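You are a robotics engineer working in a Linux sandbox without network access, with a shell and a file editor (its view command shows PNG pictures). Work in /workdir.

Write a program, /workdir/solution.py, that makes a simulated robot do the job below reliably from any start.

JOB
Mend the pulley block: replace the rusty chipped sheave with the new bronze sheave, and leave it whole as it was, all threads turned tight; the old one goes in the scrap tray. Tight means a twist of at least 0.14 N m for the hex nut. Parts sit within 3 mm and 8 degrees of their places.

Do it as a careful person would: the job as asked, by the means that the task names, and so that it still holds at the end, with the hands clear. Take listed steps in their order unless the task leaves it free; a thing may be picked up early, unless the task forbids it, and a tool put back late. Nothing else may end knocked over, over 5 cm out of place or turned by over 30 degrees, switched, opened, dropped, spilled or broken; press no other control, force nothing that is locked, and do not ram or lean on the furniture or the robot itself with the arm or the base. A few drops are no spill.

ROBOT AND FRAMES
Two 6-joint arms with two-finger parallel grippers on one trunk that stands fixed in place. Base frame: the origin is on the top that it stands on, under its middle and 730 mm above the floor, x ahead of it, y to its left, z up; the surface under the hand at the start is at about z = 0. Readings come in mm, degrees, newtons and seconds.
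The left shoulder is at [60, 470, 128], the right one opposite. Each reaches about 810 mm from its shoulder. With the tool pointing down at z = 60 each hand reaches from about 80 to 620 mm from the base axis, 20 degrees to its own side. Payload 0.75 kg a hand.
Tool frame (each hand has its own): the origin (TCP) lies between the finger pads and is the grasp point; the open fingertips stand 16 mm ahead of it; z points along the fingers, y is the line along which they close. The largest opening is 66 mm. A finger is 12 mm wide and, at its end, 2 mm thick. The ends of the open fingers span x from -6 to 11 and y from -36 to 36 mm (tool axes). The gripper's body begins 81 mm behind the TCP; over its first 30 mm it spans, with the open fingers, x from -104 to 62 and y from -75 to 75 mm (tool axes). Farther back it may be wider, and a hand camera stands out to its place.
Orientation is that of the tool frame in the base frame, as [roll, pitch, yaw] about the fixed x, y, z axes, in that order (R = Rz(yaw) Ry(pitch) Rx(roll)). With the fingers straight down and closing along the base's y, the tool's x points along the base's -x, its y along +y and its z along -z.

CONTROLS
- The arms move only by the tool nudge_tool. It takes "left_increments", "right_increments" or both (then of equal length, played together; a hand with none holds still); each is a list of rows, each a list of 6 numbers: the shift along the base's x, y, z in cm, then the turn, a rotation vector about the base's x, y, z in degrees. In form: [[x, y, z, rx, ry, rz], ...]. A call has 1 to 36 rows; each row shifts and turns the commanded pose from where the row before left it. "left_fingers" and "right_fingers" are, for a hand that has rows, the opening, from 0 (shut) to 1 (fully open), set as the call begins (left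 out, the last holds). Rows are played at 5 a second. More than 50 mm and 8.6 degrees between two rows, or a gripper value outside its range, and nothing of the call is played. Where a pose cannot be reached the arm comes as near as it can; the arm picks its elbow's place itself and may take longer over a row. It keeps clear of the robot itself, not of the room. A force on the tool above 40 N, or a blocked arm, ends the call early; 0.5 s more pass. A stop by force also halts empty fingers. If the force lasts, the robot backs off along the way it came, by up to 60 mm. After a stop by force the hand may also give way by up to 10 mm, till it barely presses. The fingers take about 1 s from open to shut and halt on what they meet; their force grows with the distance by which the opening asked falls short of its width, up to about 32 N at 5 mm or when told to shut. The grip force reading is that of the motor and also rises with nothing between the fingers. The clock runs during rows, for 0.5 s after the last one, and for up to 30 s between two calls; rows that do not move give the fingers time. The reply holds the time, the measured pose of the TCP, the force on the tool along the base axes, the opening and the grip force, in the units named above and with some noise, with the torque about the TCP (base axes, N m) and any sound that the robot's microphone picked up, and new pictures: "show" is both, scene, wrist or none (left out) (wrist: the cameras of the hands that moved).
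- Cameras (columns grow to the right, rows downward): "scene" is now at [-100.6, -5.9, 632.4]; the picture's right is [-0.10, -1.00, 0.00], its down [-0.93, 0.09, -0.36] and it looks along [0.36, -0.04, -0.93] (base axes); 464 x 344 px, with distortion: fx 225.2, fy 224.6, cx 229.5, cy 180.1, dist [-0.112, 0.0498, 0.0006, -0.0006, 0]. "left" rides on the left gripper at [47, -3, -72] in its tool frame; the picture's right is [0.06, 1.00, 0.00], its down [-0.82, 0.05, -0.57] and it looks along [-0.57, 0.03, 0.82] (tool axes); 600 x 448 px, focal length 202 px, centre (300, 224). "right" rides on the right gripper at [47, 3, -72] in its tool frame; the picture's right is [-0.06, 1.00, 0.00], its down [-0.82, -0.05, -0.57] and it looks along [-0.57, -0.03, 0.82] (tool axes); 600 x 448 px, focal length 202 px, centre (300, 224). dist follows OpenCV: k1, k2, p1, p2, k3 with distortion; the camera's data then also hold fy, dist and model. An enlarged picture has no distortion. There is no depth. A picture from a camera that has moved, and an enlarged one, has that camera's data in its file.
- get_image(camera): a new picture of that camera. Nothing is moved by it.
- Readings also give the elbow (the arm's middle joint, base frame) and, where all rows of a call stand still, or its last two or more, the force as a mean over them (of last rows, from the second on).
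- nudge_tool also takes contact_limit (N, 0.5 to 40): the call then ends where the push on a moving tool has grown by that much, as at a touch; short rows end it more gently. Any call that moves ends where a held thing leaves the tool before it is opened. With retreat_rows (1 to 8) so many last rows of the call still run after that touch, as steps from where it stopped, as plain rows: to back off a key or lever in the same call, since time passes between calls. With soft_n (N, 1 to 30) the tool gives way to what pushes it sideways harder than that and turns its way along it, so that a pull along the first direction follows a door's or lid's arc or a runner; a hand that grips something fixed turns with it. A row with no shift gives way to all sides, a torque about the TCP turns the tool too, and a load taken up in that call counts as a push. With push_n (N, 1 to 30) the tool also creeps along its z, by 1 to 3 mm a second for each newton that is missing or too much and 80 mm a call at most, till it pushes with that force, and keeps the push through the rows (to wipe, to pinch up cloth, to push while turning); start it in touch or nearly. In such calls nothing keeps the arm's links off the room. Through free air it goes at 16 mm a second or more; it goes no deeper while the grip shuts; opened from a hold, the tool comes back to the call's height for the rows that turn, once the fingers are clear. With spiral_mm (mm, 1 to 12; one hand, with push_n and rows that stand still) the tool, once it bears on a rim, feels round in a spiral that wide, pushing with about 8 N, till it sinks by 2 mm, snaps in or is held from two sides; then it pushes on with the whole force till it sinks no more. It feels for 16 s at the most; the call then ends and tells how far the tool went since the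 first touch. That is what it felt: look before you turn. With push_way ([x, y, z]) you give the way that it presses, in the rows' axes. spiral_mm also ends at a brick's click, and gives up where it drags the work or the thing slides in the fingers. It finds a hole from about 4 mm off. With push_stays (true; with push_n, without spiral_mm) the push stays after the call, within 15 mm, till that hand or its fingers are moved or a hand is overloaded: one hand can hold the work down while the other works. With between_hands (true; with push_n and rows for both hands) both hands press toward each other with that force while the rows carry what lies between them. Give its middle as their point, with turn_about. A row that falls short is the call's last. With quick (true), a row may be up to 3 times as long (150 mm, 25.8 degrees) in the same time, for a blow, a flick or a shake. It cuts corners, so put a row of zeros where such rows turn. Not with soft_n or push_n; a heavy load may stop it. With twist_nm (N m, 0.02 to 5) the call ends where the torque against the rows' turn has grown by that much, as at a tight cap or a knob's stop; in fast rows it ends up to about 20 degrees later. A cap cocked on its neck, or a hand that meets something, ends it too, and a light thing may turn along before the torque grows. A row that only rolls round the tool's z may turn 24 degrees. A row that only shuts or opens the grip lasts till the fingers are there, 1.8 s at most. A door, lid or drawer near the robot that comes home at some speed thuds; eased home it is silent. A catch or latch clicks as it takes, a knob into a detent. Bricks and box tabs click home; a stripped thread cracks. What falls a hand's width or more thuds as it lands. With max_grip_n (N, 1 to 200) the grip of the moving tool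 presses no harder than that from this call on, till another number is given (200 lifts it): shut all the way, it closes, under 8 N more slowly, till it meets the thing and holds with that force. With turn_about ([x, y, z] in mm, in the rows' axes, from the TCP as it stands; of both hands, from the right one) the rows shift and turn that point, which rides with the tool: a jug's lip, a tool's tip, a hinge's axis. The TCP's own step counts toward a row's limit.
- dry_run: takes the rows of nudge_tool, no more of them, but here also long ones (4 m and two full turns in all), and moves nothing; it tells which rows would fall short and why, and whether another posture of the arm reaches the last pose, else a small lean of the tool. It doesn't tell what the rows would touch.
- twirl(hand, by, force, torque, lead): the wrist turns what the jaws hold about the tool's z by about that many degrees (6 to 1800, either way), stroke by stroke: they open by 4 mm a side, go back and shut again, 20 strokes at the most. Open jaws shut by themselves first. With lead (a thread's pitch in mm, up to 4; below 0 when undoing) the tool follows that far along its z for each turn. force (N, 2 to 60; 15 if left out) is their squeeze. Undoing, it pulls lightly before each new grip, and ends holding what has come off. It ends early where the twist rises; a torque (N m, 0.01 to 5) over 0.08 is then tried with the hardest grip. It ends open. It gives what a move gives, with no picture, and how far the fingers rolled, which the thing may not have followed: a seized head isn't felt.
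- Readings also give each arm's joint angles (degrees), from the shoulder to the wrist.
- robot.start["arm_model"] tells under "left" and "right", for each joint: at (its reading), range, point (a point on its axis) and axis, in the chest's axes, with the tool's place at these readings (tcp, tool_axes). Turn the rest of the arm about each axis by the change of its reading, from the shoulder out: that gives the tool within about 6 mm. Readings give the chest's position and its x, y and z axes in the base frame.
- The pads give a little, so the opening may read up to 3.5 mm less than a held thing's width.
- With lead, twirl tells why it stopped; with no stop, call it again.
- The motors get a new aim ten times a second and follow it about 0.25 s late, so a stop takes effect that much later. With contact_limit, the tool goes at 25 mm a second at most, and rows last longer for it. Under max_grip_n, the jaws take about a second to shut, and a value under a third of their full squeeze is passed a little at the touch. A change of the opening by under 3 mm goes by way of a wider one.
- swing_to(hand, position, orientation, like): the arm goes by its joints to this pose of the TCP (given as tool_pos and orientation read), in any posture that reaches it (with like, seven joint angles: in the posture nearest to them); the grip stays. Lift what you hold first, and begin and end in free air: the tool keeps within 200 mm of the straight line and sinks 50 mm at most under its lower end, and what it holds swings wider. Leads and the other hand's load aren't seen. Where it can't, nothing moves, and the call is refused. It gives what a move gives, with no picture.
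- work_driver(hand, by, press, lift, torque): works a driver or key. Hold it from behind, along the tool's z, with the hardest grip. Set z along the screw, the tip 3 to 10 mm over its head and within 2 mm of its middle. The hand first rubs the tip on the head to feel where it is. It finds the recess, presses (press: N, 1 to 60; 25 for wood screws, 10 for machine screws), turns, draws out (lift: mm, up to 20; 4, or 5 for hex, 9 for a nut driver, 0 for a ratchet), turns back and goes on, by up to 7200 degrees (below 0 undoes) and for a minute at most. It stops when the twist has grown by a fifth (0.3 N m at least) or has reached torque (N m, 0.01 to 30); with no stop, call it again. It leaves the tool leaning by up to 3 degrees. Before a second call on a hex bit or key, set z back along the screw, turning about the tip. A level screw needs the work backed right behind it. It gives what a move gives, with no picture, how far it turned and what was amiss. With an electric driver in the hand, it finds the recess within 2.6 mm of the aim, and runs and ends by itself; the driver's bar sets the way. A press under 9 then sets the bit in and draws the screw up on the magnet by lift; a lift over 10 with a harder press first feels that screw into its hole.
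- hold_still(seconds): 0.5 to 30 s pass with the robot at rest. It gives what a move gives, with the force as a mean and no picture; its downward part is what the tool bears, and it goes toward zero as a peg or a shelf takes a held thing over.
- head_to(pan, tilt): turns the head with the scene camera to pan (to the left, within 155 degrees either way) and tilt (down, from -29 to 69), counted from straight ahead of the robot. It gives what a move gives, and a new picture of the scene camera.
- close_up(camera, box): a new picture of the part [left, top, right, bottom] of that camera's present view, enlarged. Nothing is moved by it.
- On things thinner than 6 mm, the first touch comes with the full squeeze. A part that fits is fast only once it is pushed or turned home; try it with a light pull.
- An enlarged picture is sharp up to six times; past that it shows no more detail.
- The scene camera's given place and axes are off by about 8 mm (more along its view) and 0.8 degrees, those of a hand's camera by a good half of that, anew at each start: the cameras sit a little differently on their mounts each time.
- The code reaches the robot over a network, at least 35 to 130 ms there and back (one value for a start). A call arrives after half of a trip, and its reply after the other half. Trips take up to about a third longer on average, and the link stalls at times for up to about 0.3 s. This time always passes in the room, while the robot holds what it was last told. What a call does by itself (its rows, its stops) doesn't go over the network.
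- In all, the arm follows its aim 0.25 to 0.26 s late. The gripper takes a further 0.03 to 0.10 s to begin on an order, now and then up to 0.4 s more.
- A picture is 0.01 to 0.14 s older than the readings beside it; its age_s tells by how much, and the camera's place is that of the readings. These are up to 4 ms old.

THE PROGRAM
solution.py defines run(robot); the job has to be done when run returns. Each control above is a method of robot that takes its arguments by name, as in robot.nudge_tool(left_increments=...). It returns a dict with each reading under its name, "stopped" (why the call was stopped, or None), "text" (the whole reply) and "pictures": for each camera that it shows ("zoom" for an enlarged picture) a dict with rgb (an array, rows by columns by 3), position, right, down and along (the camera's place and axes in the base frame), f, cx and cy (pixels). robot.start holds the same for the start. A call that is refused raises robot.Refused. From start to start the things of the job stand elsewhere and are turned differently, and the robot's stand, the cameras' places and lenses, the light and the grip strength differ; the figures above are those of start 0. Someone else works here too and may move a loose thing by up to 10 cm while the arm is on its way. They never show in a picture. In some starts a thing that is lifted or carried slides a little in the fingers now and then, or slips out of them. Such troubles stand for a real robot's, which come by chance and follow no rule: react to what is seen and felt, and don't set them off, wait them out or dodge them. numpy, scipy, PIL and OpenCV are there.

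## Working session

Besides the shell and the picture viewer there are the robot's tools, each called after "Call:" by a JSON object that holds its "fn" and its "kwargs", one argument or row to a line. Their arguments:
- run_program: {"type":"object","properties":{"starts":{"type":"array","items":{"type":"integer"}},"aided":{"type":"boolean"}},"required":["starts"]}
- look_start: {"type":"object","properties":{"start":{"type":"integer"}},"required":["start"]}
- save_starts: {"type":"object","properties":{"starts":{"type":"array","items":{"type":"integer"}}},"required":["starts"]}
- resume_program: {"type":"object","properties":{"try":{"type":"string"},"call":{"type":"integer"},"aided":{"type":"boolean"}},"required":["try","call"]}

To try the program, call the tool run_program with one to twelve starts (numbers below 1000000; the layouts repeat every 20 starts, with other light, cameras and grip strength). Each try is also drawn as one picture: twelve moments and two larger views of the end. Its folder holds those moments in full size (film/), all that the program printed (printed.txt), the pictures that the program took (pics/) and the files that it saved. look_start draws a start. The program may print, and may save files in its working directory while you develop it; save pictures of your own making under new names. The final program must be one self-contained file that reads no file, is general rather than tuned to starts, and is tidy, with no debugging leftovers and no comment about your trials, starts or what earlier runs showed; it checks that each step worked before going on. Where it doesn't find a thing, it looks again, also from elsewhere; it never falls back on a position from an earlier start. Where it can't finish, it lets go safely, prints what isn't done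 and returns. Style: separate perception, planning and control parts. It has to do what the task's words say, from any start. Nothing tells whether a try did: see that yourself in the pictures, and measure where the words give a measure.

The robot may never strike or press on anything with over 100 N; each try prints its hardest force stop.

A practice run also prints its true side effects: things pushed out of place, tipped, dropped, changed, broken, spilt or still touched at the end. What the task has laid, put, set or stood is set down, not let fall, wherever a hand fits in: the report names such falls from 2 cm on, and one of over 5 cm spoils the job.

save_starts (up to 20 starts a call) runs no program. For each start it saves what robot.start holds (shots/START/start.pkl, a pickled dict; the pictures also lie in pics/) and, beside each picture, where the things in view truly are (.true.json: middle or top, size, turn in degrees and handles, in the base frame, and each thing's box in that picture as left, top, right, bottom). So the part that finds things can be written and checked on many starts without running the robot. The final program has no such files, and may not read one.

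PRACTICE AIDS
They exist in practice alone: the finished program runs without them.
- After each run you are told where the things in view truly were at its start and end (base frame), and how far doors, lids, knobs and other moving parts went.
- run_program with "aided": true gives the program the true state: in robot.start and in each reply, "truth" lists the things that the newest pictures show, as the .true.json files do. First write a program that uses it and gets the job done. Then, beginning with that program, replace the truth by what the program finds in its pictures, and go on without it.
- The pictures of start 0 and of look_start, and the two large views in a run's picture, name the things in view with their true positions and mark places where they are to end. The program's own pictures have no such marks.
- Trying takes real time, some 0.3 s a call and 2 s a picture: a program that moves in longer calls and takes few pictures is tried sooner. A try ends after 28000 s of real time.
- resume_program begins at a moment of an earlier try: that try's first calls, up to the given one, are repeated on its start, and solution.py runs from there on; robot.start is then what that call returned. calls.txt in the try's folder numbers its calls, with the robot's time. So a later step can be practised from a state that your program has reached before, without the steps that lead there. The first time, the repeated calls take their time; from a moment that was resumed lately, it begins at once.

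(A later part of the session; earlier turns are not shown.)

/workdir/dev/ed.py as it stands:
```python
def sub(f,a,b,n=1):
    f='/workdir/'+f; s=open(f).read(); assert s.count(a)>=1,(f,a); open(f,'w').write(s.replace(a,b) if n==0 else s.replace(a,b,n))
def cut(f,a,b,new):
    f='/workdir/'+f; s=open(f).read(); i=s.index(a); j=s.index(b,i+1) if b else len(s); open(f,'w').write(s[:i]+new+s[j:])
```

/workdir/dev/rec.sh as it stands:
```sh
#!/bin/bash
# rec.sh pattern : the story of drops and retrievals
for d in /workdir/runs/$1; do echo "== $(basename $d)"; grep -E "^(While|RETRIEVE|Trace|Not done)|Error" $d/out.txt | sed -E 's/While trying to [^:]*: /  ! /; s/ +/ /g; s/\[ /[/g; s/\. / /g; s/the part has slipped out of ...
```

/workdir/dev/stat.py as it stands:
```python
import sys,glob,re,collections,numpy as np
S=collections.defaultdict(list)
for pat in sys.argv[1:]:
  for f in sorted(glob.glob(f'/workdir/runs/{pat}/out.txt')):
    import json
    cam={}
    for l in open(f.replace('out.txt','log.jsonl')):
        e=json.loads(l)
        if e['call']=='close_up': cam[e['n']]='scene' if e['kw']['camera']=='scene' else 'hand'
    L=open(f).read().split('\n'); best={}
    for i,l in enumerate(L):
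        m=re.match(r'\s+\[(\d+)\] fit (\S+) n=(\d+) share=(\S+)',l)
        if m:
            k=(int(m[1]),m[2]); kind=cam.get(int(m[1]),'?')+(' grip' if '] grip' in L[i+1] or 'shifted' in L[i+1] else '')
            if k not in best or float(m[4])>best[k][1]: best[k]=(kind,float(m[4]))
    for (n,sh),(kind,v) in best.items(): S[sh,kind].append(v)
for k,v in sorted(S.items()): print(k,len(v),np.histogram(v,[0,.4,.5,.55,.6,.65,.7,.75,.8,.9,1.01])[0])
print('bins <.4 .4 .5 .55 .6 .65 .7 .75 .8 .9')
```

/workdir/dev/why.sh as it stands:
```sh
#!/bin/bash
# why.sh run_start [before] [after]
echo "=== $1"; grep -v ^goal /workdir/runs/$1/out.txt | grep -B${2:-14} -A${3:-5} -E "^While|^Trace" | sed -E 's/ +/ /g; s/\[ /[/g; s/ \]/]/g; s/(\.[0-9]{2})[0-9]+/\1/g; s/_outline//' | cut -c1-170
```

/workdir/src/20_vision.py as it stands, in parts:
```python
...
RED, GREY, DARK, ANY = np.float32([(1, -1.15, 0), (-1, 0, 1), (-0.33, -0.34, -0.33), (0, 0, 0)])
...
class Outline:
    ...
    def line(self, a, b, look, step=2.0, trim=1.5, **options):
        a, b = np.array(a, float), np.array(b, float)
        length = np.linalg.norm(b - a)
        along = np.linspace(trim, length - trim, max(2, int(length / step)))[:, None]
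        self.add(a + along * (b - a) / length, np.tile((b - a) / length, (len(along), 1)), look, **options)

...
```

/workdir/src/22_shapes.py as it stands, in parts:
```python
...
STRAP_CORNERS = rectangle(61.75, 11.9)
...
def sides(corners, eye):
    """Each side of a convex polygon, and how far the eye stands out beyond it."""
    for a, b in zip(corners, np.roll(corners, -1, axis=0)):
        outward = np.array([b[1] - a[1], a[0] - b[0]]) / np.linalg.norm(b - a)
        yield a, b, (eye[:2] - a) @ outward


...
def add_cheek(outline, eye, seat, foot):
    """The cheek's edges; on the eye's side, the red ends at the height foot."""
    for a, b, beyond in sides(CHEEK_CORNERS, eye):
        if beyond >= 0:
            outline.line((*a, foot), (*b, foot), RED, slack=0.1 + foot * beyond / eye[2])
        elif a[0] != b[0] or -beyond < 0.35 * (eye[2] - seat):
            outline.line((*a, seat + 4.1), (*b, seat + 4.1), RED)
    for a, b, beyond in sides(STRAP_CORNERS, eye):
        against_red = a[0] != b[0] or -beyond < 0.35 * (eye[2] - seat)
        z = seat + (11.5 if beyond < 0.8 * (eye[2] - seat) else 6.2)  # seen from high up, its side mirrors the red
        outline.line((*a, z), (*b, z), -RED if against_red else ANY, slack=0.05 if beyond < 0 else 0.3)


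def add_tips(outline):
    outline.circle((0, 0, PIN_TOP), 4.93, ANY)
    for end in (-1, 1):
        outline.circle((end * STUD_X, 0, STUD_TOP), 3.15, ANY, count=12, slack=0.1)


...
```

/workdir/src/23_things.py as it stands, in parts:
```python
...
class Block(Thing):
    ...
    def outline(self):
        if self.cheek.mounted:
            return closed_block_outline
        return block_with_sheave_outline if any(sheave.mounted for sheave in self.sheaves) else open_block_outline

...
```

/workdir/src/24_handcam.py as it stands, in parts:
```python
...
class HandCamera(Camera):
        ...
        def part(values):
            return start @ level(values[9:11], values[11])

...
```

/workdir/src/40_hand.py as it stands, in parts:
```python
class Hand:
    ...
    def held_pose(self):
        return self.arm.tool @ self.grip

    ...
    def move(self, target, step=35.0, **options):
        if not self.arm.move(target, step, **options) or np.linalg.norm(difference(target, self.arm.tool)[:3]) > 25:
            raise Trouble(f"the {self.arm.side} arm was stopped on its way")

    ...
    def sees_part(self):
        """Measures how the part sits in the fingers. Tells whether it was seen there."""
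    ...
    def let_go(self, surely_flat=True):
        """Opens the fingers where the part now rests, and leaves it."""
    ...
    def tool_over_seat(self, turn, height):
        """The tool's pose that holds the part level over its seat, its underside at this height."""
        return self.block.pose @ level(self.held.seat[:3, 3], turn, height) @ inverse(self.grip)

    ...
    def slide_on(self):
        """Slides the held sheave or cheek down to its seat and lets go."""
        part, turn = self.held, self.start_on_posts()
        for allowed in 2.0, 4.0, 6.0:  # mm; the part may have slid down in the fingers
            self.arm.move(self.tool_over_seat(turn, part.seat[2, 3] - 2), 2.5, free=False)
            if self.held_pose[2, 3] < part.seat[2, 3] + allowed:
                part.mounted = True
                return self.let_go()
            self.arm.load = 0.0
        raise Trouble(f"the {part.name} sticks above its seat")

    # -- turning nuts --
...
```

Call:
{"fn": "run_program", "kwargs": {
  "starts": [53,54,55,56,57,58,59,60,61,62,63,64]
}}

```text
start 53: the program ran to its end; ended at 736 s after 494 calls; force stops 0; side effects: none; picture: runs/026_start53/film.png
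truly, at the start (base frame, mm): hook block middle [308.0, -82.0, 26.0], turned -42.0 degrees; new bronze sheave middle [55.0, 229.0, 10.0], turned 142.0 degrees; upper cheek middle [272.0, -52.0, 35.0], turned -42.0 degrees; hex nut middle [238.0, -21.0, 44.0], turned -42.0 degrees; hex nut middle [306.0, -83.0, 44.0], turned -42.0 degrees; rusty chipped sheave middle [272.0, -52.0, 17.0], turned -42.0 degrees; scrap top [318.0, -283.0, 4.0], turned -92.0 degrees; spanner middle [359.0, 101.0, 4.0], turned -9.0 degrees; scrap tray middle [318.0, -283.0, 13.0], turned -92.0 degrees; pulley block leaflet middle [617.0, -110.0, 133.0], turned -99.0 degrees
truly, at the end (base frame, mm): hook block middle [307.0, -82.0, 26.0], turned -44.0 degrees; new bronze sheave middle [272.0, -51.0, 17.0], turned -171.0 degrees; upper cheek middle [272.0, -50.0, 35.0], turned -44.0 degrees; hex nut middle [238.0, -19.0, 44.0], turned -121.0 degrees; hex nut middle [305.0, -83.0, 44.0], turned 120.0 degrees; rusty chipped sheave middle [317.0, -282.0, 14.0], turned -47.0 degrees; scrap top [318.0, -283.0, 4.0], turned -92.0 degrees; scrap tray middle [318.0, -283.0, 13.0], turned -92.0 degrees; spanner middle [359.0, 101.0, 4.0], turned -9.0 degrees; hank of rope middle [670.0, 380.0, 44.0], turned -78.0 degrees; pulley block leaflet middle [617.0, -110.0, 133.0], turned -99.0 degrees
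The pulley block is mended.

start 54: the program ran to its end; ended at 726 s after 497 calls; force stops 0; side effects: none; picture: runs/026_start54/film.png
truly, at the start (base frame, mm): hook block middle [178.0, -184.0, 26.0], turned -141.0 degrees; new bronze sheave middle [272.0, 158.0, 10.0], turned -124.0 degrees; upper cheek middle [213.0, -154.0, 35.0], turned -141.0 degrees; hex nut middle [249.0, -125.0, 44.0], turned -141.0 degrees; rusty chipped sheave middle [213.0, -154.0, 17.0], turned -141.0 degrees; scrap top [390.0, -168.0, 4.0], turned 155.0 degrees; scrap tray middle [390.0, -168.0, 13.0], turned 155.0 degrees; hank of rope middle [720.0, 330.0, 44.0], turned -78.0 degrees
truly, at the end (base frame, mm): hook block middle [177.0, -186.0, 26.0], turned -142.0 degrees; new bronze sheave middle [212.0, -156.0, 17.0], turned -176.0 degrees; upper cheek middle [213.0, -156.0, 34.0], turned -142.0 degrees; hex nut middle [249.0, -128.0, 44.0], turned 78.0 degrees; hex nut middle [176.0, -185.0, 44.0], turned 108.0 degrees; rusty chipped sheave middle [403.0, -172.0, 14.0], turned -160.0 degrees; scrap top [390.0, -168.0, 4.0], turned 155.0 degrees; scrap tray middle [390.0, -168.0, 13.0], turned 155.0 degrees; pulley block leaflet middle [628.0, -127.0, 133.0], turned -95.0 degrees; spanner middle [389.0, 34.0, 4.0], turned 31.0 degrees
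The pulley block is mended.

start 55: the program ran to its end; ended at 898 s after 551 calls; force stops 0; side effects: none; picture: runs/026_start55/film.png
truly, at the start (base frame, mm): hook block middle [173.0, -12.0, 26.0], turned -59.0 degrees; new bronze sheave middle [100.0, 297.0, 10.0], turned 7.0 degrees; upper cheek middle [147.0, 27.0, 35.0], turned -59.0 degrees; scrap top [241.0, -260.0, 4.0], turned -110.0 degrees; pulley block leaflet middle [478.0, -3.0, 133.0], turned -89.0 degrees; spanner middle [197.0, 143.0, 4.0], turned 5.0 degrees; scrap tray middle [241.0, -260.0, 13.0], turned -110.0 degrees
truly, at the end (base frame, mm): hook block middle [170.0, -15.0, 26.0], turned -66.0 degrees; upper cheek middle [149.0, 26.0, 35.0], turned -66.0 degrees; rusty chipped sheave middle [241.0, -261.0, 14.0], turned -65.0 degrees; scrap top [241.0, -260.0, 4.0], turned -110.0 degrees; scrap tray middle [241.0, -260.0, 13.0], turned -110.0 degrees; spanner middle [197.0, 143.0, 4.0], turned 5.0 degrees; hank of rope middle [620.0, 430.0, 44.0], turned -78.0 degrees; pulley block leaflet middle [478.0, -3.0, 133.0], turned -89.0 degrees
r cheek: the part has slipped out of the left hand.
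While trying to screw the second nut tight: the second nut is not where it was.
The pulley block is mended.

start 56: the program ran to its end; ended at 730 s after 490 calls; force stops 0; side effects: none; picture: runs/026_start56/film.png
truly, at the start (base frame, mm): hook block middle [252.0, 43.0, 26.0], turned -124.0 degrees; new bronze sheave middle [287.0, 393.0, 10.0], turned -153.0 degrees; upper cheek middle [276.0, 82.0, 35.0], turned -124.0 degrees; hex nut middle [302.0, 121.0, 44.0], turned -124.0 degrees; hex nut middle [251.0, 44.0, 44.0], turned -124.0 degrees; rusty chipped sheave middle [276.0, 82.0, 17.0], turned -124.0 degrees; scrap top [274.0, -199.0, 4.0], turned -60.0 degrees; spanner middle [278.0, 224.0, 4.0], turned -15.0 degrees; scrap tray middle [274.0, -199.0, 13.0], turned -60.0 degrees; pulley block leaflet middle [570.0, -79.0, 133.0], turned -86.0 degrees; hank of rope middle [620.0, 480.0, 44.0], turned -78.0 degrees
truly, at the end (base frame, mm): hook block middle [249.0, 46.0, 26.0], turned -127.0 degrees; new bronze sheave middle [276.0, 85.0, 17.0], turned 82.0 degrees; upper cheek middle [276.0, 84.0, 34.0], turned -127.0 degrees; hex nut middle [304.0, 121.0, 44.0], turned -178.0 degrees; rusty chipped sheave middle [274.0, -201.0, 14.0], turned -164.0 degrees; scrap top [274.0, -199.0, 4.0], turned -60.0 degrees; spanner middle [278.0, 224.0, 4.0], turned -15.0 degrees; scrap tray middle [274.0, -199.0, 13.0], turned -60.0 degrees; hank of rope middle [620.0, 480.0, 44.0], turned -78.0 degrees; pulley block leaflet middle [570.0, -79.0, 133.0], turned -86.0 degrees
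The pulley block is mended.

start 57: the program ran to its end; ended at 721 s after 491 calls; force stops 0; side effects: none; picture: runs/026_start57/film.png
truly, at the start (base frame, mm): hook block middle [147.0, -119.0, 26.0], turned -98.0 degrees; new bronze sheave middle [218.0, 246.0, 10.0], turned 88.0 degrees; upper cheek middle [152.0, -73.0, 35.0], turned -98.0 degrees; rusty chipped sheave middle [152.0, -73.0, 17.0], turned -98.0 degrees; scrap top [304.0, -258.0, 4.0], turned -94.0 degrees; spanner middle [415.0, 25.0, 4.0], turned -16.0 degrees; scrap tray middle [304.0, -258.0, 13.0], turned -94.0 degrees; pulley block leaflet middle [686.0, -100.0, 133.0], turned -90.0 degrees
truly, at the end (base frame, mm): hook block middle [144.0, -120.0, 26.0], turned -98.0 degrees; new bronze sheave middle [149.0, -74.0, 17.0], turned 49.0 degrees; upper cheek middle [149.0, -73.0, 34.0], turned -98.0 degrees; hex nut middle [155.0, -28.0, 44.0], turned -178.0 degrees; hex nut middle [142.0, -119.0, 44.0], turned -177.0 degrees; rusty chipped sheave middle [302.0, -258.0, 14.0], turned -139.0 degrees; scrap top [304.0, -258.0, 4.0], turned -94.0 degrees; scrap tray middle [304.0, -258.0, 13.0], turned -94.0 degrees; spanner middle [415.0, 25.0, 4.0], turned -16.0 degrees
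While trying to put on the upper cheek: the upper cheek is not where it was.
The pulley block is mended.

start 58: the program ran to its end; ended at 891 s after 601 calls; force stops 0; side effects: none; picture: runs/026_start58/film.png
truly, at the start (base frame, mm): hook block middle [372.0, -15.0, 26.0], turned -81.0 degrees; new bronze sheave middle [91.0, 70.0, 10.0], turned -7.0 degrees; upper cheek middle [363.0, 31.0, 35.0], turned -81.0 degrees; hex nut middle [356.0, 77.0, 44.0], turned -81.0 degrees; hex nut middle [370.0, -14.0, 44.0], turned -81.0 degrees; rusty chipped sheave middle [363.0, 31.0, 17.0], turned -81.0 degrees; scrap top [185.0, -58.0, 4.0], turned -70.0 degrees; scrap tray middle [185.0, -58.0, 13.0], turned -70.0 degrees; spanner middle [238.0, 229.0, 4.0], turned -13.0 degrees; pulley block leaflet middle [613.0, 56.0, 133.0], turned -109.0 degrees
truly, at the end (base frame, mm): hook block middle [370.0, -15.0, 26.0], turned -83.0 degrees; new bronze sheave middle [363.0, 31.0, 17.0], turned -35.0 degrees; upper cheek middle [363.0, 31.0, 34.0], turned -83.0 degrees; hex nut middle [357.0, 77.0, 44.0], turned 167.0 degrees; hex nut middle [368.0, -14.0, 44.0], turned -163.0 degrees; rusty chipped sheave middle [185.0, -59.0, 14.0], turned -116.0 degrees; scrap top [185.0, -58.0, 4.0], turned -70.0 degrees; spanner middle [238.0, 229.0, 4.0], turned -13.0 degrees; scrap tray middle [185.0, -58.0, 13.0], turned -70.0 degrees
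sheave: the part has slipped out of the left hand.
While trying to put on the bronze sheave: the bronze sheave is not where it was.
The pulley block is mended.

start 59: the program ran to its end; ended at 822 s after 515 calls; force stops 0; side effects: none; picture: runs/026_start59/film.png
truly, at the start (base frame, mm): hook block middle [308.0, -54.0, 26.0], turned -52.0 degrees; new bronze sheave middle [95.0, 61.0, 10.0], turned -60.0 degrees; upper cheek middle [277.0, -18.0, 35.0], turned -52.0 degrees; hex nut middle [306.0, -55.0, 44.0], turned -52.0 degrees; rusty chipped sheave middle [277.0, -19.0, 17.0], turned -52.0 degrees; scrap top [280.0, -298.0, 4.0], turned -106.0 degrees; spanner middle [301.0, 91.0, 4.0], turned -1.0 degrees; scrap tray middle [280.0, -298.0, 13.0], turned -106.0 degrees; pulley block leaflet middle [579.0, -14.0, 133.0], turned -79.0 degrees
truly, at the end (base frame, mm): hook block middle [305.0, -52.0, 26.0], turned -57.0 degrees; upper cheek middle [278.0, -14.0, 35.0], turned -57.0 degrees; hex nut middle [303.0, -53.0, 44.0], turned 105.0 degrees; rusty chipped sheave middle [278.0, -297.0, 14.0], turned -62.0 degrees; scrap top [280.0, -298.0, 4.0], turned -106.0 degrees; scrap tray middle [280.0, -298.0, 13.0], turned -106.0 degrees; spanner middle [301.0, 91.0, 4.0], turned -1.0 degrees; hank of rope middle [670.0, 380.0, 44.0], turned -78.0 degrees
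While trying to put on the upper cheek: the part has slipped out of the right hand.
The pulley block is mended.

start 60: the program ran to its end; ended at 902 s after 629 calls; force stops 0; side effects: none; picture: runs/026_start60/film.png
truly, at the start (base frame, mm): hook block middle [125.0, 39.0, 26.0], turned -77.0 degrees; new bronze sheave middle [305.0, -16.0, 10.0], turned -66.0 degrees; upper cheek middle [112.0, 84.0, 35.0], turned -77.0 degrees; scrap top [190.0, -181.0, 4.0], turned -59.0 degrees; scrap tray middle [190.0, -181.0, 13.0], turned -59.0 degrees; spanner middle [336.0, 217.0, 4.0], turned -6.0 degrees; pulley block leaflet middle [553.0, 92.0, 133.0], turned -89.0 degrees
truly, at the end (base frame, mm): hook block middle [124.0, 39.0, 26.0], turned -82.0 degrees; new bronze sheave middle [116.0, 84.0, 17.0], turned -93.0 degrees; upper cheek middle [116.0, 84.0, 35.0], turned -82.0 degrees; rusty chipped sheave middle [191.0, -183.0, 14.0], turned -104.0 degrees; scrap top [190.0, -181.0, 4.0], turned -59.0 degrees; spanner middle [336.0, 217.0, 4.0], turned -6.0 degrees; scrap tray middle [190.0, -181.0, 13.0], turned -59.0 degrees; hank of rope middle [620.0, 480.0, 44.0], turned -78.0 degrees; pulley block leaflet middle [553.0, 92.0, 133.0], turned -89.0 degrees
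While trying to put on the bronze sheave: the bronze sheave sticks above its seat.
The pulley block is mended.

start 61: the program ran to its end; ended at 813 s after 540 calls; force stops 0; side effects: none; picture: runs/026_start61/film.png
truly, at the start (base frame, mm): hook block middle [324.0, -54.0, 26.0], turned -117.0 degrees; new bronze sheave middle [199.0, 251.0, 10.0], turned 140.0 degrees; upper cheek middle [344.0, -11.0, 35.0], turned -117.0 degrees; hex nut middle [365.0, 29.0, 44.0], turned -117.0 degrees; hex nut middle [323.0, -52.0, 44.0], turned -117.0 degrees; rusty chipped sheave middle [344.0, -12.0, 17.0], turned -117.0 degrees; scrap top [115.0, -251.0, 4.0], turned -52.0 degrees; spanner middle [300.0, 147.0, 4.0], turned 0.0 degrees; scrap tray middle [115.0, -251.0, 13.0], turned -52.0 degrees; pulley block leaflet middle [610.0, -55.0, 133.0], turned -98.0 degrees
truly, at the end (base frame, mm): hook block middle [321.0, -57.0, 26.0], turned -118.0 degrees; new bronze sheave middle [341.0, -15.0, 17.0], turned 53.0 degrees; upper cheek middle [341.0, -15.0, 34.0], turned -118.0 degrees; hex nut middle [363.0, 25.0, 44.0], turned 163.0 degrees; hex nut middle [319.0, -56.0, 44.0], turned 152.0 degrees; rusty chipped sheave middle [114.0, -251.0, 14.0], turned -97.0 degrees; scrap top [115.0, -251.0, 4.0], turned -52.0 degrees; scrap tray middle [115.0, -251.0, 13.0], turned -52.0 degrees; spanner middle [300.0, 147.0, 4.0], turned 0.0 degrees; hank of rope middle [670.0, 380.0, 44.0], turned -78.0 degrees
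The pulley block is mended.

start 62: the program ran to its end; ended at 861 s after 558 calls; force stops 0; side effects: none; picture: runs/026_start62/film.png
truly, at the start (base frame, mm): hook block middle [328.0, -68.0, 26.0], turned -128.0 degrees; new bronze sheave middle [106.0, 302.0, 10.0], turned -116.0 degrees; upper cheek middle [355.0, -30.0, 35.0], turned -128.0 degrees; hex nut middle [383.0, 7.0, 44.0], turned -128.0 degrees; hex nut middle [326.0, -66.0, 44.0], turned -128.0 degrees; rusty chipped sheave middle [355.0, -30.0, 17.0], turned -128.0 degrees; scrap top [211.0, -272.0, 4.0], turned -104.0 degrees; spanner middle [261.0, 132.0, 4.0], turned 35.0 degrees; scrap tray middle [211.0, -272.0, 13.0], turned -104.0 degrees; pulley block leaflet middle [611.0, -107.0, 133.0], turned -108.0 degrees
truly, at the end (base frame, mm): hook block middle [323.0, -75.0, 26.0], turned -128.0 degrees; new bronze sheave middle [350.0, -37.0, 17.0], turned -153.0 degrees; upper cheek middle [350.0, -38.0, 34.0], turned -129.0 degrees; hex nut middle [378.0, -1.0, 44.0], turned 122.0 degrees; hex nut middle [322.0, -74.0, 44.0], turned 151.0 degrees; rusty chipped sheave middle [210.0, -273.0, 14.0], turned -149.0 degrees; scrap top [211.0, -272.0, 4.0], turned -104.0 degrees; scrap tray middle [211.0, -272.0, 13.0], turned -104.0 degrees; spanner middle [261.0, 132.0, 4.0], turned 35.0 degrees; hank of rope middle [670.0, 380.0, 44.0], turned -78.0 degrees; pulley block leaflet middle [611.0, -107.0, 133.0], turned -108.0 degrees
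While trying to put on the upper cheek: the upper cheek is not where it was.
The pulley block is mended.

start 63: the program ran to its end; ended at 715 s after 476 calls; force stops 0; side effects: none; picture: runs/026_start63/film.png
truly, at the start (base frame, mm): hook block middle [218.0, -81.0, 26.0], turned -92.0 degrees; new bronze sheave middle [270.0, 229.0, 10.0], turned -125.0 degrees; upper cheek middle [218.0, -35.0, 35.0], turned -92.0 degrees; rusty chipped sheave middle [218.0, -35.0, 17.0], turned -92.0 degrees; scrap top [355.0, -228.0, 4.0], turned -82.0 degrees; spanner middle [340.0, 72.0, 4.0], turned 5.0 degrees; scrap tray middle [355.0, -228.0, 13.0], turned -82.0 degrees; pulley block leaflet middle [576.0, -107.0, 133.0], turned -81.0 degrees
truly, at the end (base frame, mm): hook block middle [217.0, -78.0, 26.0], turned -92.0 degrees; new bronze sheave middle [217.0, -32.0, 17.0], turned -159.0 degrees; upper cheek middle [218.0, -31.0, 34.0], turned -92.0 degrees; hex nut middle [215.0, -77.0, 44.0], turned -110.0 degrees; rusty chipped sheave middle [355.0, -228.0, 14.0], turned -127.0 degrees; scrap top [355.0, -228.0, 4.0], turned -82.0 degrees; scrap tray middle [355.0, -228.0, 13.0], turned -82.0 degrees; pulley block leaflet middle [576.0, -107.0, 133.0], turned -81.0 degrees; spanner middle [340.0, 72.0, 4.0], turned 5.0 degrees; hank of rope middle [670.0, 380.0, 44.0], turned -78.0 degrees
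The pulley block is mended.

start 64: the program ran to its end; ended at 768 s after 500 calls; force stops 0; side effects: none; picture: runs/026_start64/film.png
truly, at the start (base frame, mm): hook block middle [223.0, -68.0, 26.0], turned -54.0 degrees; new bronze sheave middle [196.0, 257.0, 10.0], turned -131.0 degrees; upper cheek middle [195.0, -31.0, 35.0], turned -54.0 degrees; scrap top [194.0, -282.0, 4.0], turned -74.0 degrees; pulley block leaflet middle [489.0, 10.0, 133.0], turned -92.0 degrees; spanner middle [262.0, 127.0, 4.0], turned 7.0 degrees; scrap tray middle [194.0, -282.0, 13.0], turned -74.0 degrees
truly, at the end (base frame, mm): hook block middle [224.0, -67.0, 26.0], turned -55.0 degrees; new bronze sheave middle [195.0, -30.0, 17.0], turned -123.0 degrees; upper cheek middle [196.0, -30.0, 35.0], turned -55.0 degrees; rusty chipped sheave middle [192.0, -284.0, 14.0], turned -29.0 degrees; scrap top [194.0, -282.0, 4.0], turned -74.0 degrees; scrap tray middle [194.0, -282.0, 13.0], turned -74.0 degrees; spanner middle [262.0, 127.0, 4.0], turned 7.0 degrees; hank of rope middle [670.0, 380.0, 44.0], turned -78.0 degrees; pulley block leaflet middle [489.0, 10.0, 133.0], turned -92.0 degrees
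The pulley block is mended.
```

```bash
cd /workdir; dev/rec.sh '026*'; dev/why.sh 026_start60 22 22; cat mont.py
```

```text
== 026_start53

== 026_start54

== 026_start55
 (slip)
[187] left upper cheek at [194 109 0.] tilt 0 pitch 0 tool 0 clash 0 spare 207 awk 0.2 cal True OK
 ! the second nut is not where it was.
== 026_start56

== 026_start57

 ! the upper cheek is not where it was.
== 026_start58
 (slip)
[242] right bronze sheave at [138 54 0.] tilt 1 pitch 0 tool 1 clash 0 spare 66 awk 0.1 cal True OK
 ! the bronze sheave is not where it was.
[280] right bronze sheave at [290 -249 0.] tilt 1 pitch 0 tool 1 clash 0 spare 271 awk 0.0 cal True OK
== 026_start59
 (slip)
[249] right upper cheek at [161 -124 2.] tilt 2 pitch 0 tool 2 clash 0 spare 234 awk 0.9 cal True OK
== 026_start60

 ! the bronze sheave sticks above its seat.
== 026_start61

== 026_start62

 ! the upper cheek is not where it was.
== 026_start63

== 026_start64

=== 026_start60
 [279] grip bronze sheave [2.9 0. 18.3] lean [-0. 0.] changed [0.3 0.1 -0.3] [-0.4 0.4 -0.]
 [280] fit open_block n=102 share=1.00
 [280] look pulley block at [131.3 90.5] -75.2 moved [4.2 -0.4] -0.4 tool z 81.0 tilt 0.8
 [281] l move to [132.1 87.2 62.7] err [0. -1.6 -0.4] [0.3 0. -0.1] F [1.8 -3.3 -5.3] w 55.0 
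 [282] fit open_block n=111 share=0.99
 [282] look pulley block at [131.1 90.8] -75.2 moved [-0.2 0.3] 0.0 tool z 62.3 tilt 0.4
 [283] l trim err [-0.8 0.8 0.1] [1. 0.2 -0.] dq [0.08 0.02 -0.05 0. 0.78 -0.2] sag [-0.2 0.4 -0.5 -0.1 -0.1 0.2]
 [284] fit open_block n=109 share=0.96
 [284] look pulley block at [131. 90.8] -75.2 moved [-0.2 -0.] -0.1 tool z 62.6 tilt 0.4
 [285] l trim err [-0.3 -0.7 0.5] [0.6 -0.2 0.1] dq [0.14 -0.04 -0.05 -0.36 -0.36 -0.4] sag [-0.2 0.5 -0.4 0. -0.1 0.4]
 [286] fit open_block n=112 share=0.99
 [286] look pulley block at [130.9 91.] -75.3 moved [-0.1 0.2] -0.0 tool z 63.0 tilt 0.3
 [287] l trim err [-0.3 -1. 0.3] [0.6 -0.1 -0.2] dq [-0.05 -0.04 0. 0.14 -0.04 0.51] sag [-0.2 0.5 -0.4 -0.1 -0. 0.2]
 [288] fit open_block n=109 share=0.98
 [288] look pulley block at [130.8 90.9] -75.2 moved [-0.1 -0.] 0.1 tool z 63.2 tilt 0.2
 [289] l trim err [0.2 -0.2 0.1] [0.9 -0.1 -0.1] dq [-0.04 0.03 -0.06 -0.07 0.28 -0.14] sag [-0.2 0.5 -0.4 -0.1 -0.1 0.1]
 [290] fit open_block n=110 share=0.98
 [290] look pulley block at [130.9 90.8] -75.2 moved [0.1 -0.1] -0.0 tool z 63.3 tilt 0.3
 [291] sink True 10.5 went 10.4 [-1.2 5.2 -2.3]
 [292] l move to [131.6 88. 23.3] err [1. -4.1 11.3] [-1.2 -0.2 0.4] F [0.6 2.1 11.3] w 54.7 
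 [293] l move to [131.6 88. 23.3] err [1.1 -4.4 10.3] [-1.4 -0.2 0.3] F [-1.3 -3.1 11.9] w 54.7 
 [294] l move to [131.6 88. 23.3] err [1.1 -4.5 9.8] [-1.6 -0.3 0.2] F [-0.4 -3.2 10.2] w 54.7 
While trying to put on the bronze sheave: the bronze sheave sticks above its seat.
 [295] l move to [132.7 83.5 77.1] err [0.6 -0.7 -5.6] [0.5 -0. 0.2] F [1.6 -6.1 -3.8] w 54.6 
 [296] l move to [322.7 318.8 58.3] err [1.2 1.9 -4.2] [0.4 0.4 0.2] F [7.6 -3.6 -3.1] w 54.6 
 [297] fit sheave n=110 share=1.00
 [297] fit sheave n=24 share=0.23
 [297] fit sheave n=23 share=0.22
 [297] grip bronze sheave [7.6 0.1 26.3] lean [-1.9 -0.3] changed [4.7 0.1 8.] [-0.3 1.8 0.]
 [298] l move to [326.2 317.3 31.6] err [0.1 0.8 0.8] [-0. 0.1 0.2] F [-1.9 1.7 -3.5] w 54.6 
 [299] sink True 10.4 went 7.3 [4.2 -1.1 -0.4]
 [302] l move to [323.6 320.5 80.] err [-1. 0.4 1.3] [-0.1 -0.1 0.1] F [-3.3 3. -3.3] w 65.9 
 [302] let_go bronze sheave [317.33 323.13 -1.27] True
 [303] l move to [300. 390. 220.] err [-3.4 -0.5 3.4] [-0.1 -0.4 -0.2] F [-2.8 0. -4.8] w 65.9 
STEP put on the bronze sheave 450.3
 [305] fit open_block n=221 share=0.97
 [306] fit sheave n=126 share=1.00
 [306] survey [('pulley block', (127.0, 91.0, -75)), ('bronze sheave', (317.0, 329.0, 154))] missing []
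 [307] l move to [316.8 328.9 88.] err [2.3 -1.3 3.3] [-0.4 -0.5 -0.1] F [0.2 -0.2 0.8] w 65.9 
 [308] fit sheave n=126 share=1.00
 [308] look bronze sheave at [318.7 322.5] 153.9 moved [1.9 -6.4] 0.0 tool z 92.7 tilt 0.9
 [309] l move to [319.1 327.8 43.] err [0.2 1.2 -1.3] [0.1 0.1 -0.1] F [1.3 -0.2 -1.4] w 65.9 
 [310] fit sheave n=126 share=1.00
 [310] look bronze sheave at [317.1 328.4] 153.9 moved [0.3 -0.4] -0.0 tool z 41.7 tilt 0.1
 [311] l move to [319.4 327.3 18.8] err [0.3 1.4 0.3] [-0.1 -0.2 0.3] F [2. -0.7 1.3] w 65.9 
import sys,cv2,numpy as np,os
def mont(files,out,cols=3,w=600,h=448,label=True):
    ims=[]
    for f in files:
        im=cv2.imread(f) if isinstance(f,str) else f
        im=cv2.resize(im,(w,h),interpolation=cv2.INTER_AREA if im.shape[1]>w else cv2.INTER_CUBIC)
        if label and isinstance(f,str): cv2.putText(im,os.path.basename(f)[:-4],(3,14),0,0.5,(0,255,0),1)
        ims.append(im)
    while len(ims)%cols: ims.append(np.zeros_like(ims[0]))
    cv2.imwrite(out,np.vstack([np.hstack(ims[i:i+cols]) for i in range(0,len(ims),cols)]))
if __name__=='__main__':
    cols=int(sys.argv[1]); w=int(sys.argv[2])
    mont(sys.argv[3:],'/workdir/v/m.png',cols,w,w*448//600)
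```

View /workdir/runs/026_start55/film.png

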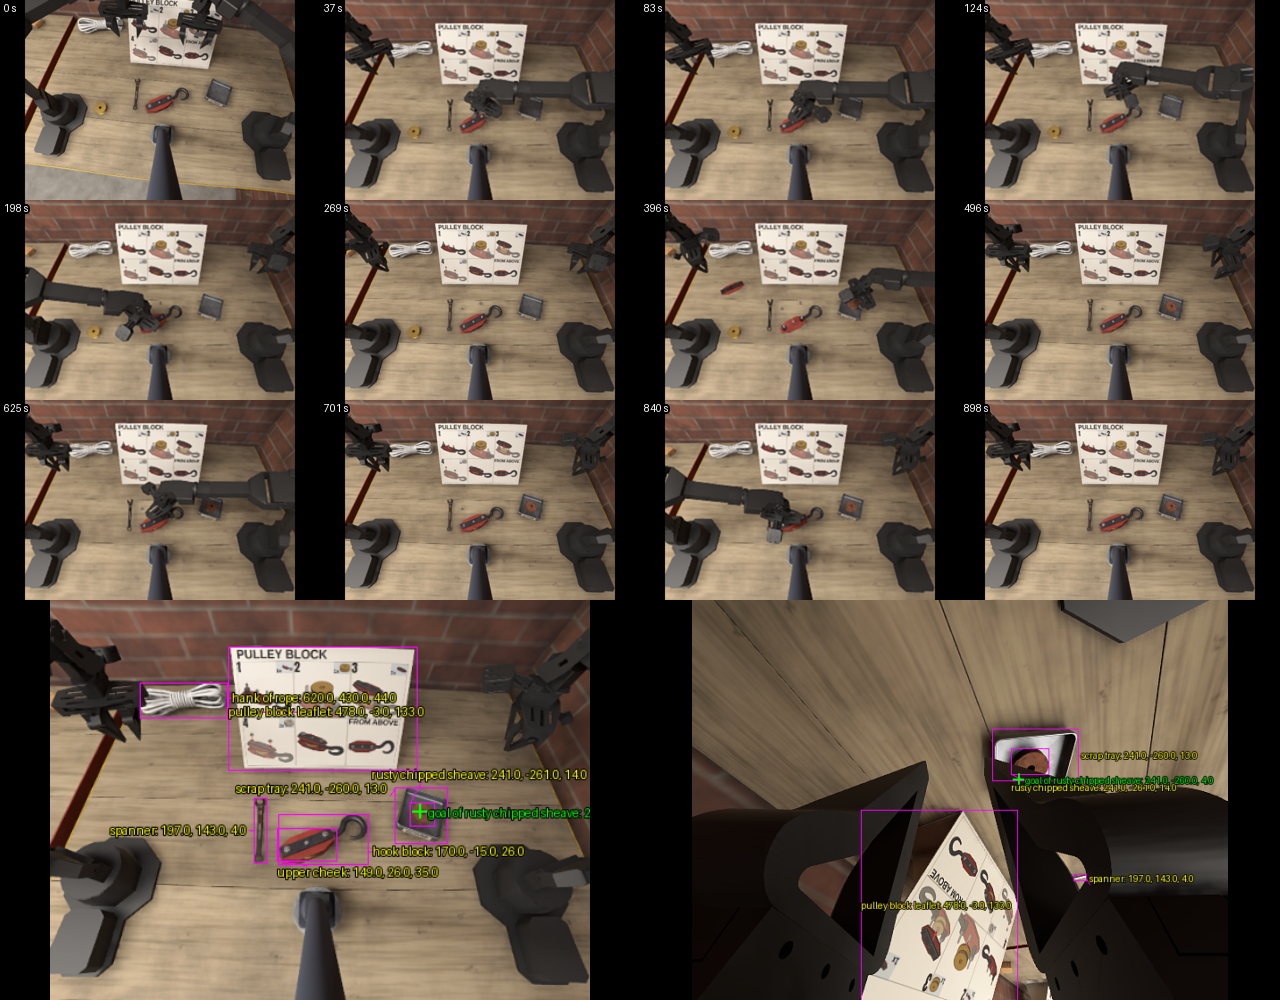

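```bash
cd /workdir; grep -E "stroke|nut lift|twist|STEP|sink" runs/026_start61/out.txt | sed -n '/screw the first/,$p' | sed -E 's/ +/ /g' | cut -c1-150 | awk '/STEP/{print;next} {print}' | grep -vE "stroke True [2-7]\." | head -70
```

```text
STEP screw the first nut tight 454.2
 [331] sink True 11.0 went 9.0 [-0.6 2.5 7.1]
 [337] nut lift 6.63 -> 5.98 turn 18.6
 [347] nut lift 3.90 -> 3.79 turn 18.7
 [357] nut lift 2.76 -> 3.54 turn 19.0
 [363] nut lift 2.50 -> 1.67 turn 18.9
 [366] stroke True 1.2 59.7 -0.9 0.03 12.1
 [368] stroke True 0.63 58.9 165.5 0.03 12.1
 [372] nut lift 0.63 -> 0.75 turn 18.5
 [379] stroke True -0.29 58.6 165.5 0.05 12.1
 [383] nut lift -0.29 -> 0.00 turn 18.3
 [386] stroke False -0.39 58.8 -21.1 0.039 12.1
 [389] nut lift -0.39 -> 0.00 turn 24.9
 [391] sink True 12.4 went 0.2 [-8.8 12.3 12.2]
 [393] stroke False -0.04 59.9 -10.1 -0.04 12.1
 [396] nut lift -0.04 -> 0.00 turn 14.2
 [402] sink True 12.4 went 0.1 [-3.5 3.6 14.2]
 [404] stroke False -0.01 58.8 -7.1 -0.019 12.1
 [407] nut lift -0.01 -> 0.00 turn 10.7
STEP screw the second nut tight 641.3
 [438] sink True 10.1 went 7.5 [1.1 0.6 8.6]
 [444] nut lift 6.62 -> 6.69 turn 15.2
 [458] nut lift 3.57 -> 3.83 turn 15.5
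 [464] nut lift 2.79 -> 3.02 turn 15.6
 [472] stroke True 1.98 58.8 165.1 -0.008 12.1
 [476] nut lift 1.98 -> 2.07 turn 15.8
 [478] stroke True 1.2 58.9 114.5 0.033 12.1
 [479] stroke True 1.03 58.7 165.5 0.02 12.1
 [483] nut lift 1.03 -> 0.98 turn 15.6
 [491] stroke False 0.59 58.9 -22.1 0.0 12.1
 [494] nut lift 0.59 -> 0.75 turn 24.6
 [496] sink True 10.2 went -0.0 [ 0.5 -1.4 14.3]
 [498] stroke False 0.7 58.0 -7.9 0.01 12.1
 [501] nut lift 0.70 -> 0.72 turn 11.6
 [509] sink True 10.2 went -0.1 [ -5.8 -10.8 11.9]
 [511] stroke False 0.68 58.0 5.7 0.022 12.1
 [514] nut lift 0.68 -> 0.18 turn 0.5
 [520] sink True 10.2 went 0.1 [ -8.6 -14.2 13.4]
 [522] stroke False 0.16 58.6 7.0 0.081 12.1
 [525] nut lift 0.16 -> 0.00 turn 0.3
STEP look over the finished work 811.6
```

```bash
cd /workdir; grep -il "crack" runs/*/out.txt | head; grep -hE "^While" runs/0{19,20,21,25,26}*/out.txt | sed -E 's/While trying to [^:]*: //' | sort | uniq -c | sort -rn | head -20; grep -hE "sound|thud|click" runs/026*/out.txt | sed -E 's/.*t=[0-9.]+: //' | sort | uniq -c | sort -rn | head; python3 dev/stat.py '026*'
```

```text
      8 the upper cheek is nowhere to be seen.
      8 the second nut is not where it was.
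      8 the rusty sheave is nowhere to be seen.
      8 the right arm was stopped on its way.
      5 the upper cheek is not where it was.
      4 the part has slipped out of the left hand.
      3 the part has slipped out of the right hand.
      3 the bronze sheave is not where it was.
      2 the first nut is not where it was.
      1 the rusty sheave is not where it was.
      1 the left arm was stopped on its way.
      1 the fingers did not shut on the first nut.
      1 the bronze sheave sticks above its seat.
('<lambda>', '?') 12 [ 0  0  0  0  0  0  0  0  0 12]
('<lambda>', 'hand') 24 [ 0  0  0  0  0  0  0  0  1 23]
('block_with_sheave_outline', 'hand') 48 [ 0  0  0  0  0  0  0  0  0 48]
('block_with_sheave_outline', 'scene') 28 [ 0  0  0  0  0  0  0  0  0 28]
('cheek_outline', 'hand') 90 [ 4  0  0  0  0  0  0  0 15 71]
('cheek_outline', 'hand grip') 12 [ 0  0  0  0  0  0  0  0  2 10]
('cheek_outline', 'scene') 25 [5 1 1 0 0 0 1 2 6 9]
('closed_block_outline', 'hand') 598 [  0   0   0   0   1   3  22  39 126 407]
('closed_block_outline', 'scene') 95 [16  0  0  0  0  0 10  6 23 40]
('loose_nut_outline', 'hand') 171 [  2   0   0   0   0   0   0   1   1 167]
('loose_nut_outline', 'scene') 26 [ 1  0  0  0  0  0  0  0  0 25]
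('nut_outline', 'hand') 337 [  0   0   0   0   0   0   0   1  23 313]
('open_block_outline', 'hand') 64 [ 0  0  0  0  0  0  0  0  0 64]
('open_block_outline', 'scene') 33 [ 0  0  0  0  0  0  0  0  1 32]
('sheave_outline', 'hand') 151 [  2   0   0   0   0   0   0   1   5 143]
('sheave_outline', 'hand grip') 13 [ 0  0  0  0  0  0  0  0  1 12]
('sheave_outline', 'scene') 47 [ 0  0  0  0  0  0  0  0  2 45]
('stud_outline', 'hand') 56 [ 0  0  0  0  0  0  0  0  5 51]
('tray_outline', 'hand') 24 [ 0  0  0  0  0  0  0  1  1 22]
('tray_outline', 'scene') 48 [10  0  0  0  0  0  4  1  7 26]
bins <.4 .4 .5 .55 .6 .65 .7 .75 .8 .9
```

```bash
cd /workdir; python3 dev/stat.py '02[01]*' | grep -E "closed|cheek|bins"; python3 dev/stat.py '025*' | grep -E "closed|cheek"; grep -E "fit closed_block_outline" runs/02[56]*/out.txt | awk '{split($NF,a,"="); if (a[2]>0.45 && a[2]<0.72) print}' | sed -E 's/ +/ /g; s/runs.//; s/.out.txt://; s/fit closed_block_outline//' | head -30
```

```text
('cheek_outline', 'hand') 228 [77 13  8  0  0  0  0  1 51 78]
('cheek_outline', 'hand grip') 21 [ 0  0  0  0  0  0  0  0 10 11]
('cheek_outline', 'scene') 170 [119  24   2   0   0   3   0   2   5  15]
('closed_block_outline', 'hand') 1076 [  0   0   0   0   0   7  34  32 282 721]
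('closed_block_outline', 'scene') 174 [43  2  0  0  0  2 18  6 27 76]
bins <.4 .4 .5 .55 .6 .65 .7 .75 .8 .9
('cheek_outline', 'hand') 72 [ 0  0  0  0  0  0  0  0 22 50]
('cheek_outline', 'hand grip') 9 [0 0 0 0 0 0 0 0 3 6]
('cheek_outline', 'scene') 21 [4 0 0 0 0 0 3 1 6 7]
('closed_block_outline', 'hand') 405 [  0   0   0   0   1   2   3  24 127 248]
('closed_block_outline', 'scene') 52 [ 0  0  0  0  0  0  2  6 17 27]
025_start41 [447]  n=182 share=0.69
025_start48 [374]  n=95 share=0.61
025_start50 [97]  n=186 share=0.71
025_start50 [129]  n=186 share=0.69
026_start56 [67]  n=96 share=0.71
026_start56 [92]  n=127 share=0.60
026_start57 [296]  n=127 share=0.70
026_start57 [302]  n=93 share=0.68
026_start58 [127]  n=191 share=0.70
026_start58 [139]  n=192 share=0.71
026_start58 [153]  n=190 share=0.68
026_start63 [399]  n=199 share=0.68
026_start63 [405]  n=207 share=0.71
026_start63 [418]  n=203 share=0.70
```

```bash
cd /workdir; python3 mont.py 3 440 runs/025_start48/fit_374* runs/026_start56/fit_092* runs/026_start57/fit_302* runs/026_start58/fit_153* runs/026_start63/fit_399* runs/025_start41/fit_447*
```

```text
(no output)
```

View /workdir/v/m.png

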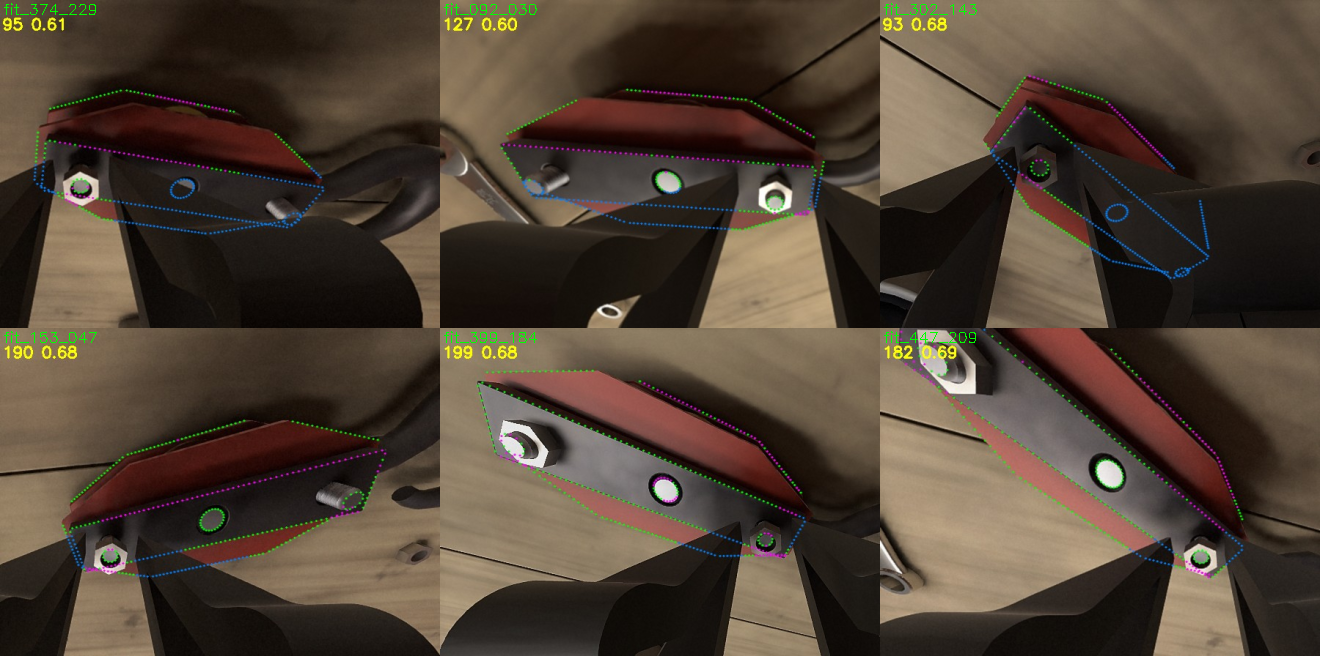

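```bash
cd /workdir; PYTHONPATH=$PYTHONPATH:dev python3 - <<'E'
from ed import *
cut('src/22_shapes.py','''    for a, b, beyond in sides(STRAP_CORNERS, eye):''','''def add_tips''','''    for a, b, beyond in sides(STRAP_CORNERS, eye):
        slant = beyond / (eye[2] - seat)
        z = seat + (11.5 if slant < 0.8 else 6.2)  # seen from high up in good light, its side mirrors the red
        outline.line((*a, z), (*b, z), -RED if a[0] != b[0] or slant > -0.35 else ANY,
                     step=4.5 if 0.1 < slant < 0.8 else 2.0, slack=0.05 if slant < 0 else 0.3)


''')
sub('src/40_hand.py','''        for allowed in 2.0, 4.0, 6.0:  # mm; the part may have slid down in the fingers
            self.arm.move(self.tool_over_seat(turn, part.seat[2, 3] - 2), 2.5, free=False)
            if self.held_pose[2, 3] < part.seat[2, 3] + allowed:
                part.mounted = True
                return self.let_go()
            self.arm.load = 0.0
''','''        for allowed in 2.0, 4.0, 6.0:  # mm; the part may have slid down in the fingers
            self.arm.move(self.tool_over_seat(turn, part.seat[2, 3] - 2), 2.5, free=False)
            if self.held_pose[2, 3] < part.seat[2, 3] + allowed:
                part.mounted = True
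                return self.let_go()
            self.arm.load = 0.0
            self.sees_part()
''')
E
./mk.sh dev/exD.py; python3 dev/lint.py | tail -3
```

```text
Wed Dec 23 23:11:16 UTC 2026
never used []
long lines 0
constructed ['take off the first nut', 'take off the second nut', 'take off the upper cheek', 'put the rusty sheave in the scrap tray', 'put on the bronze sheave', 'put on the upper cheek', 'screw the first nut tight', 'screw the second nut tight', 'look over the finished work']
```

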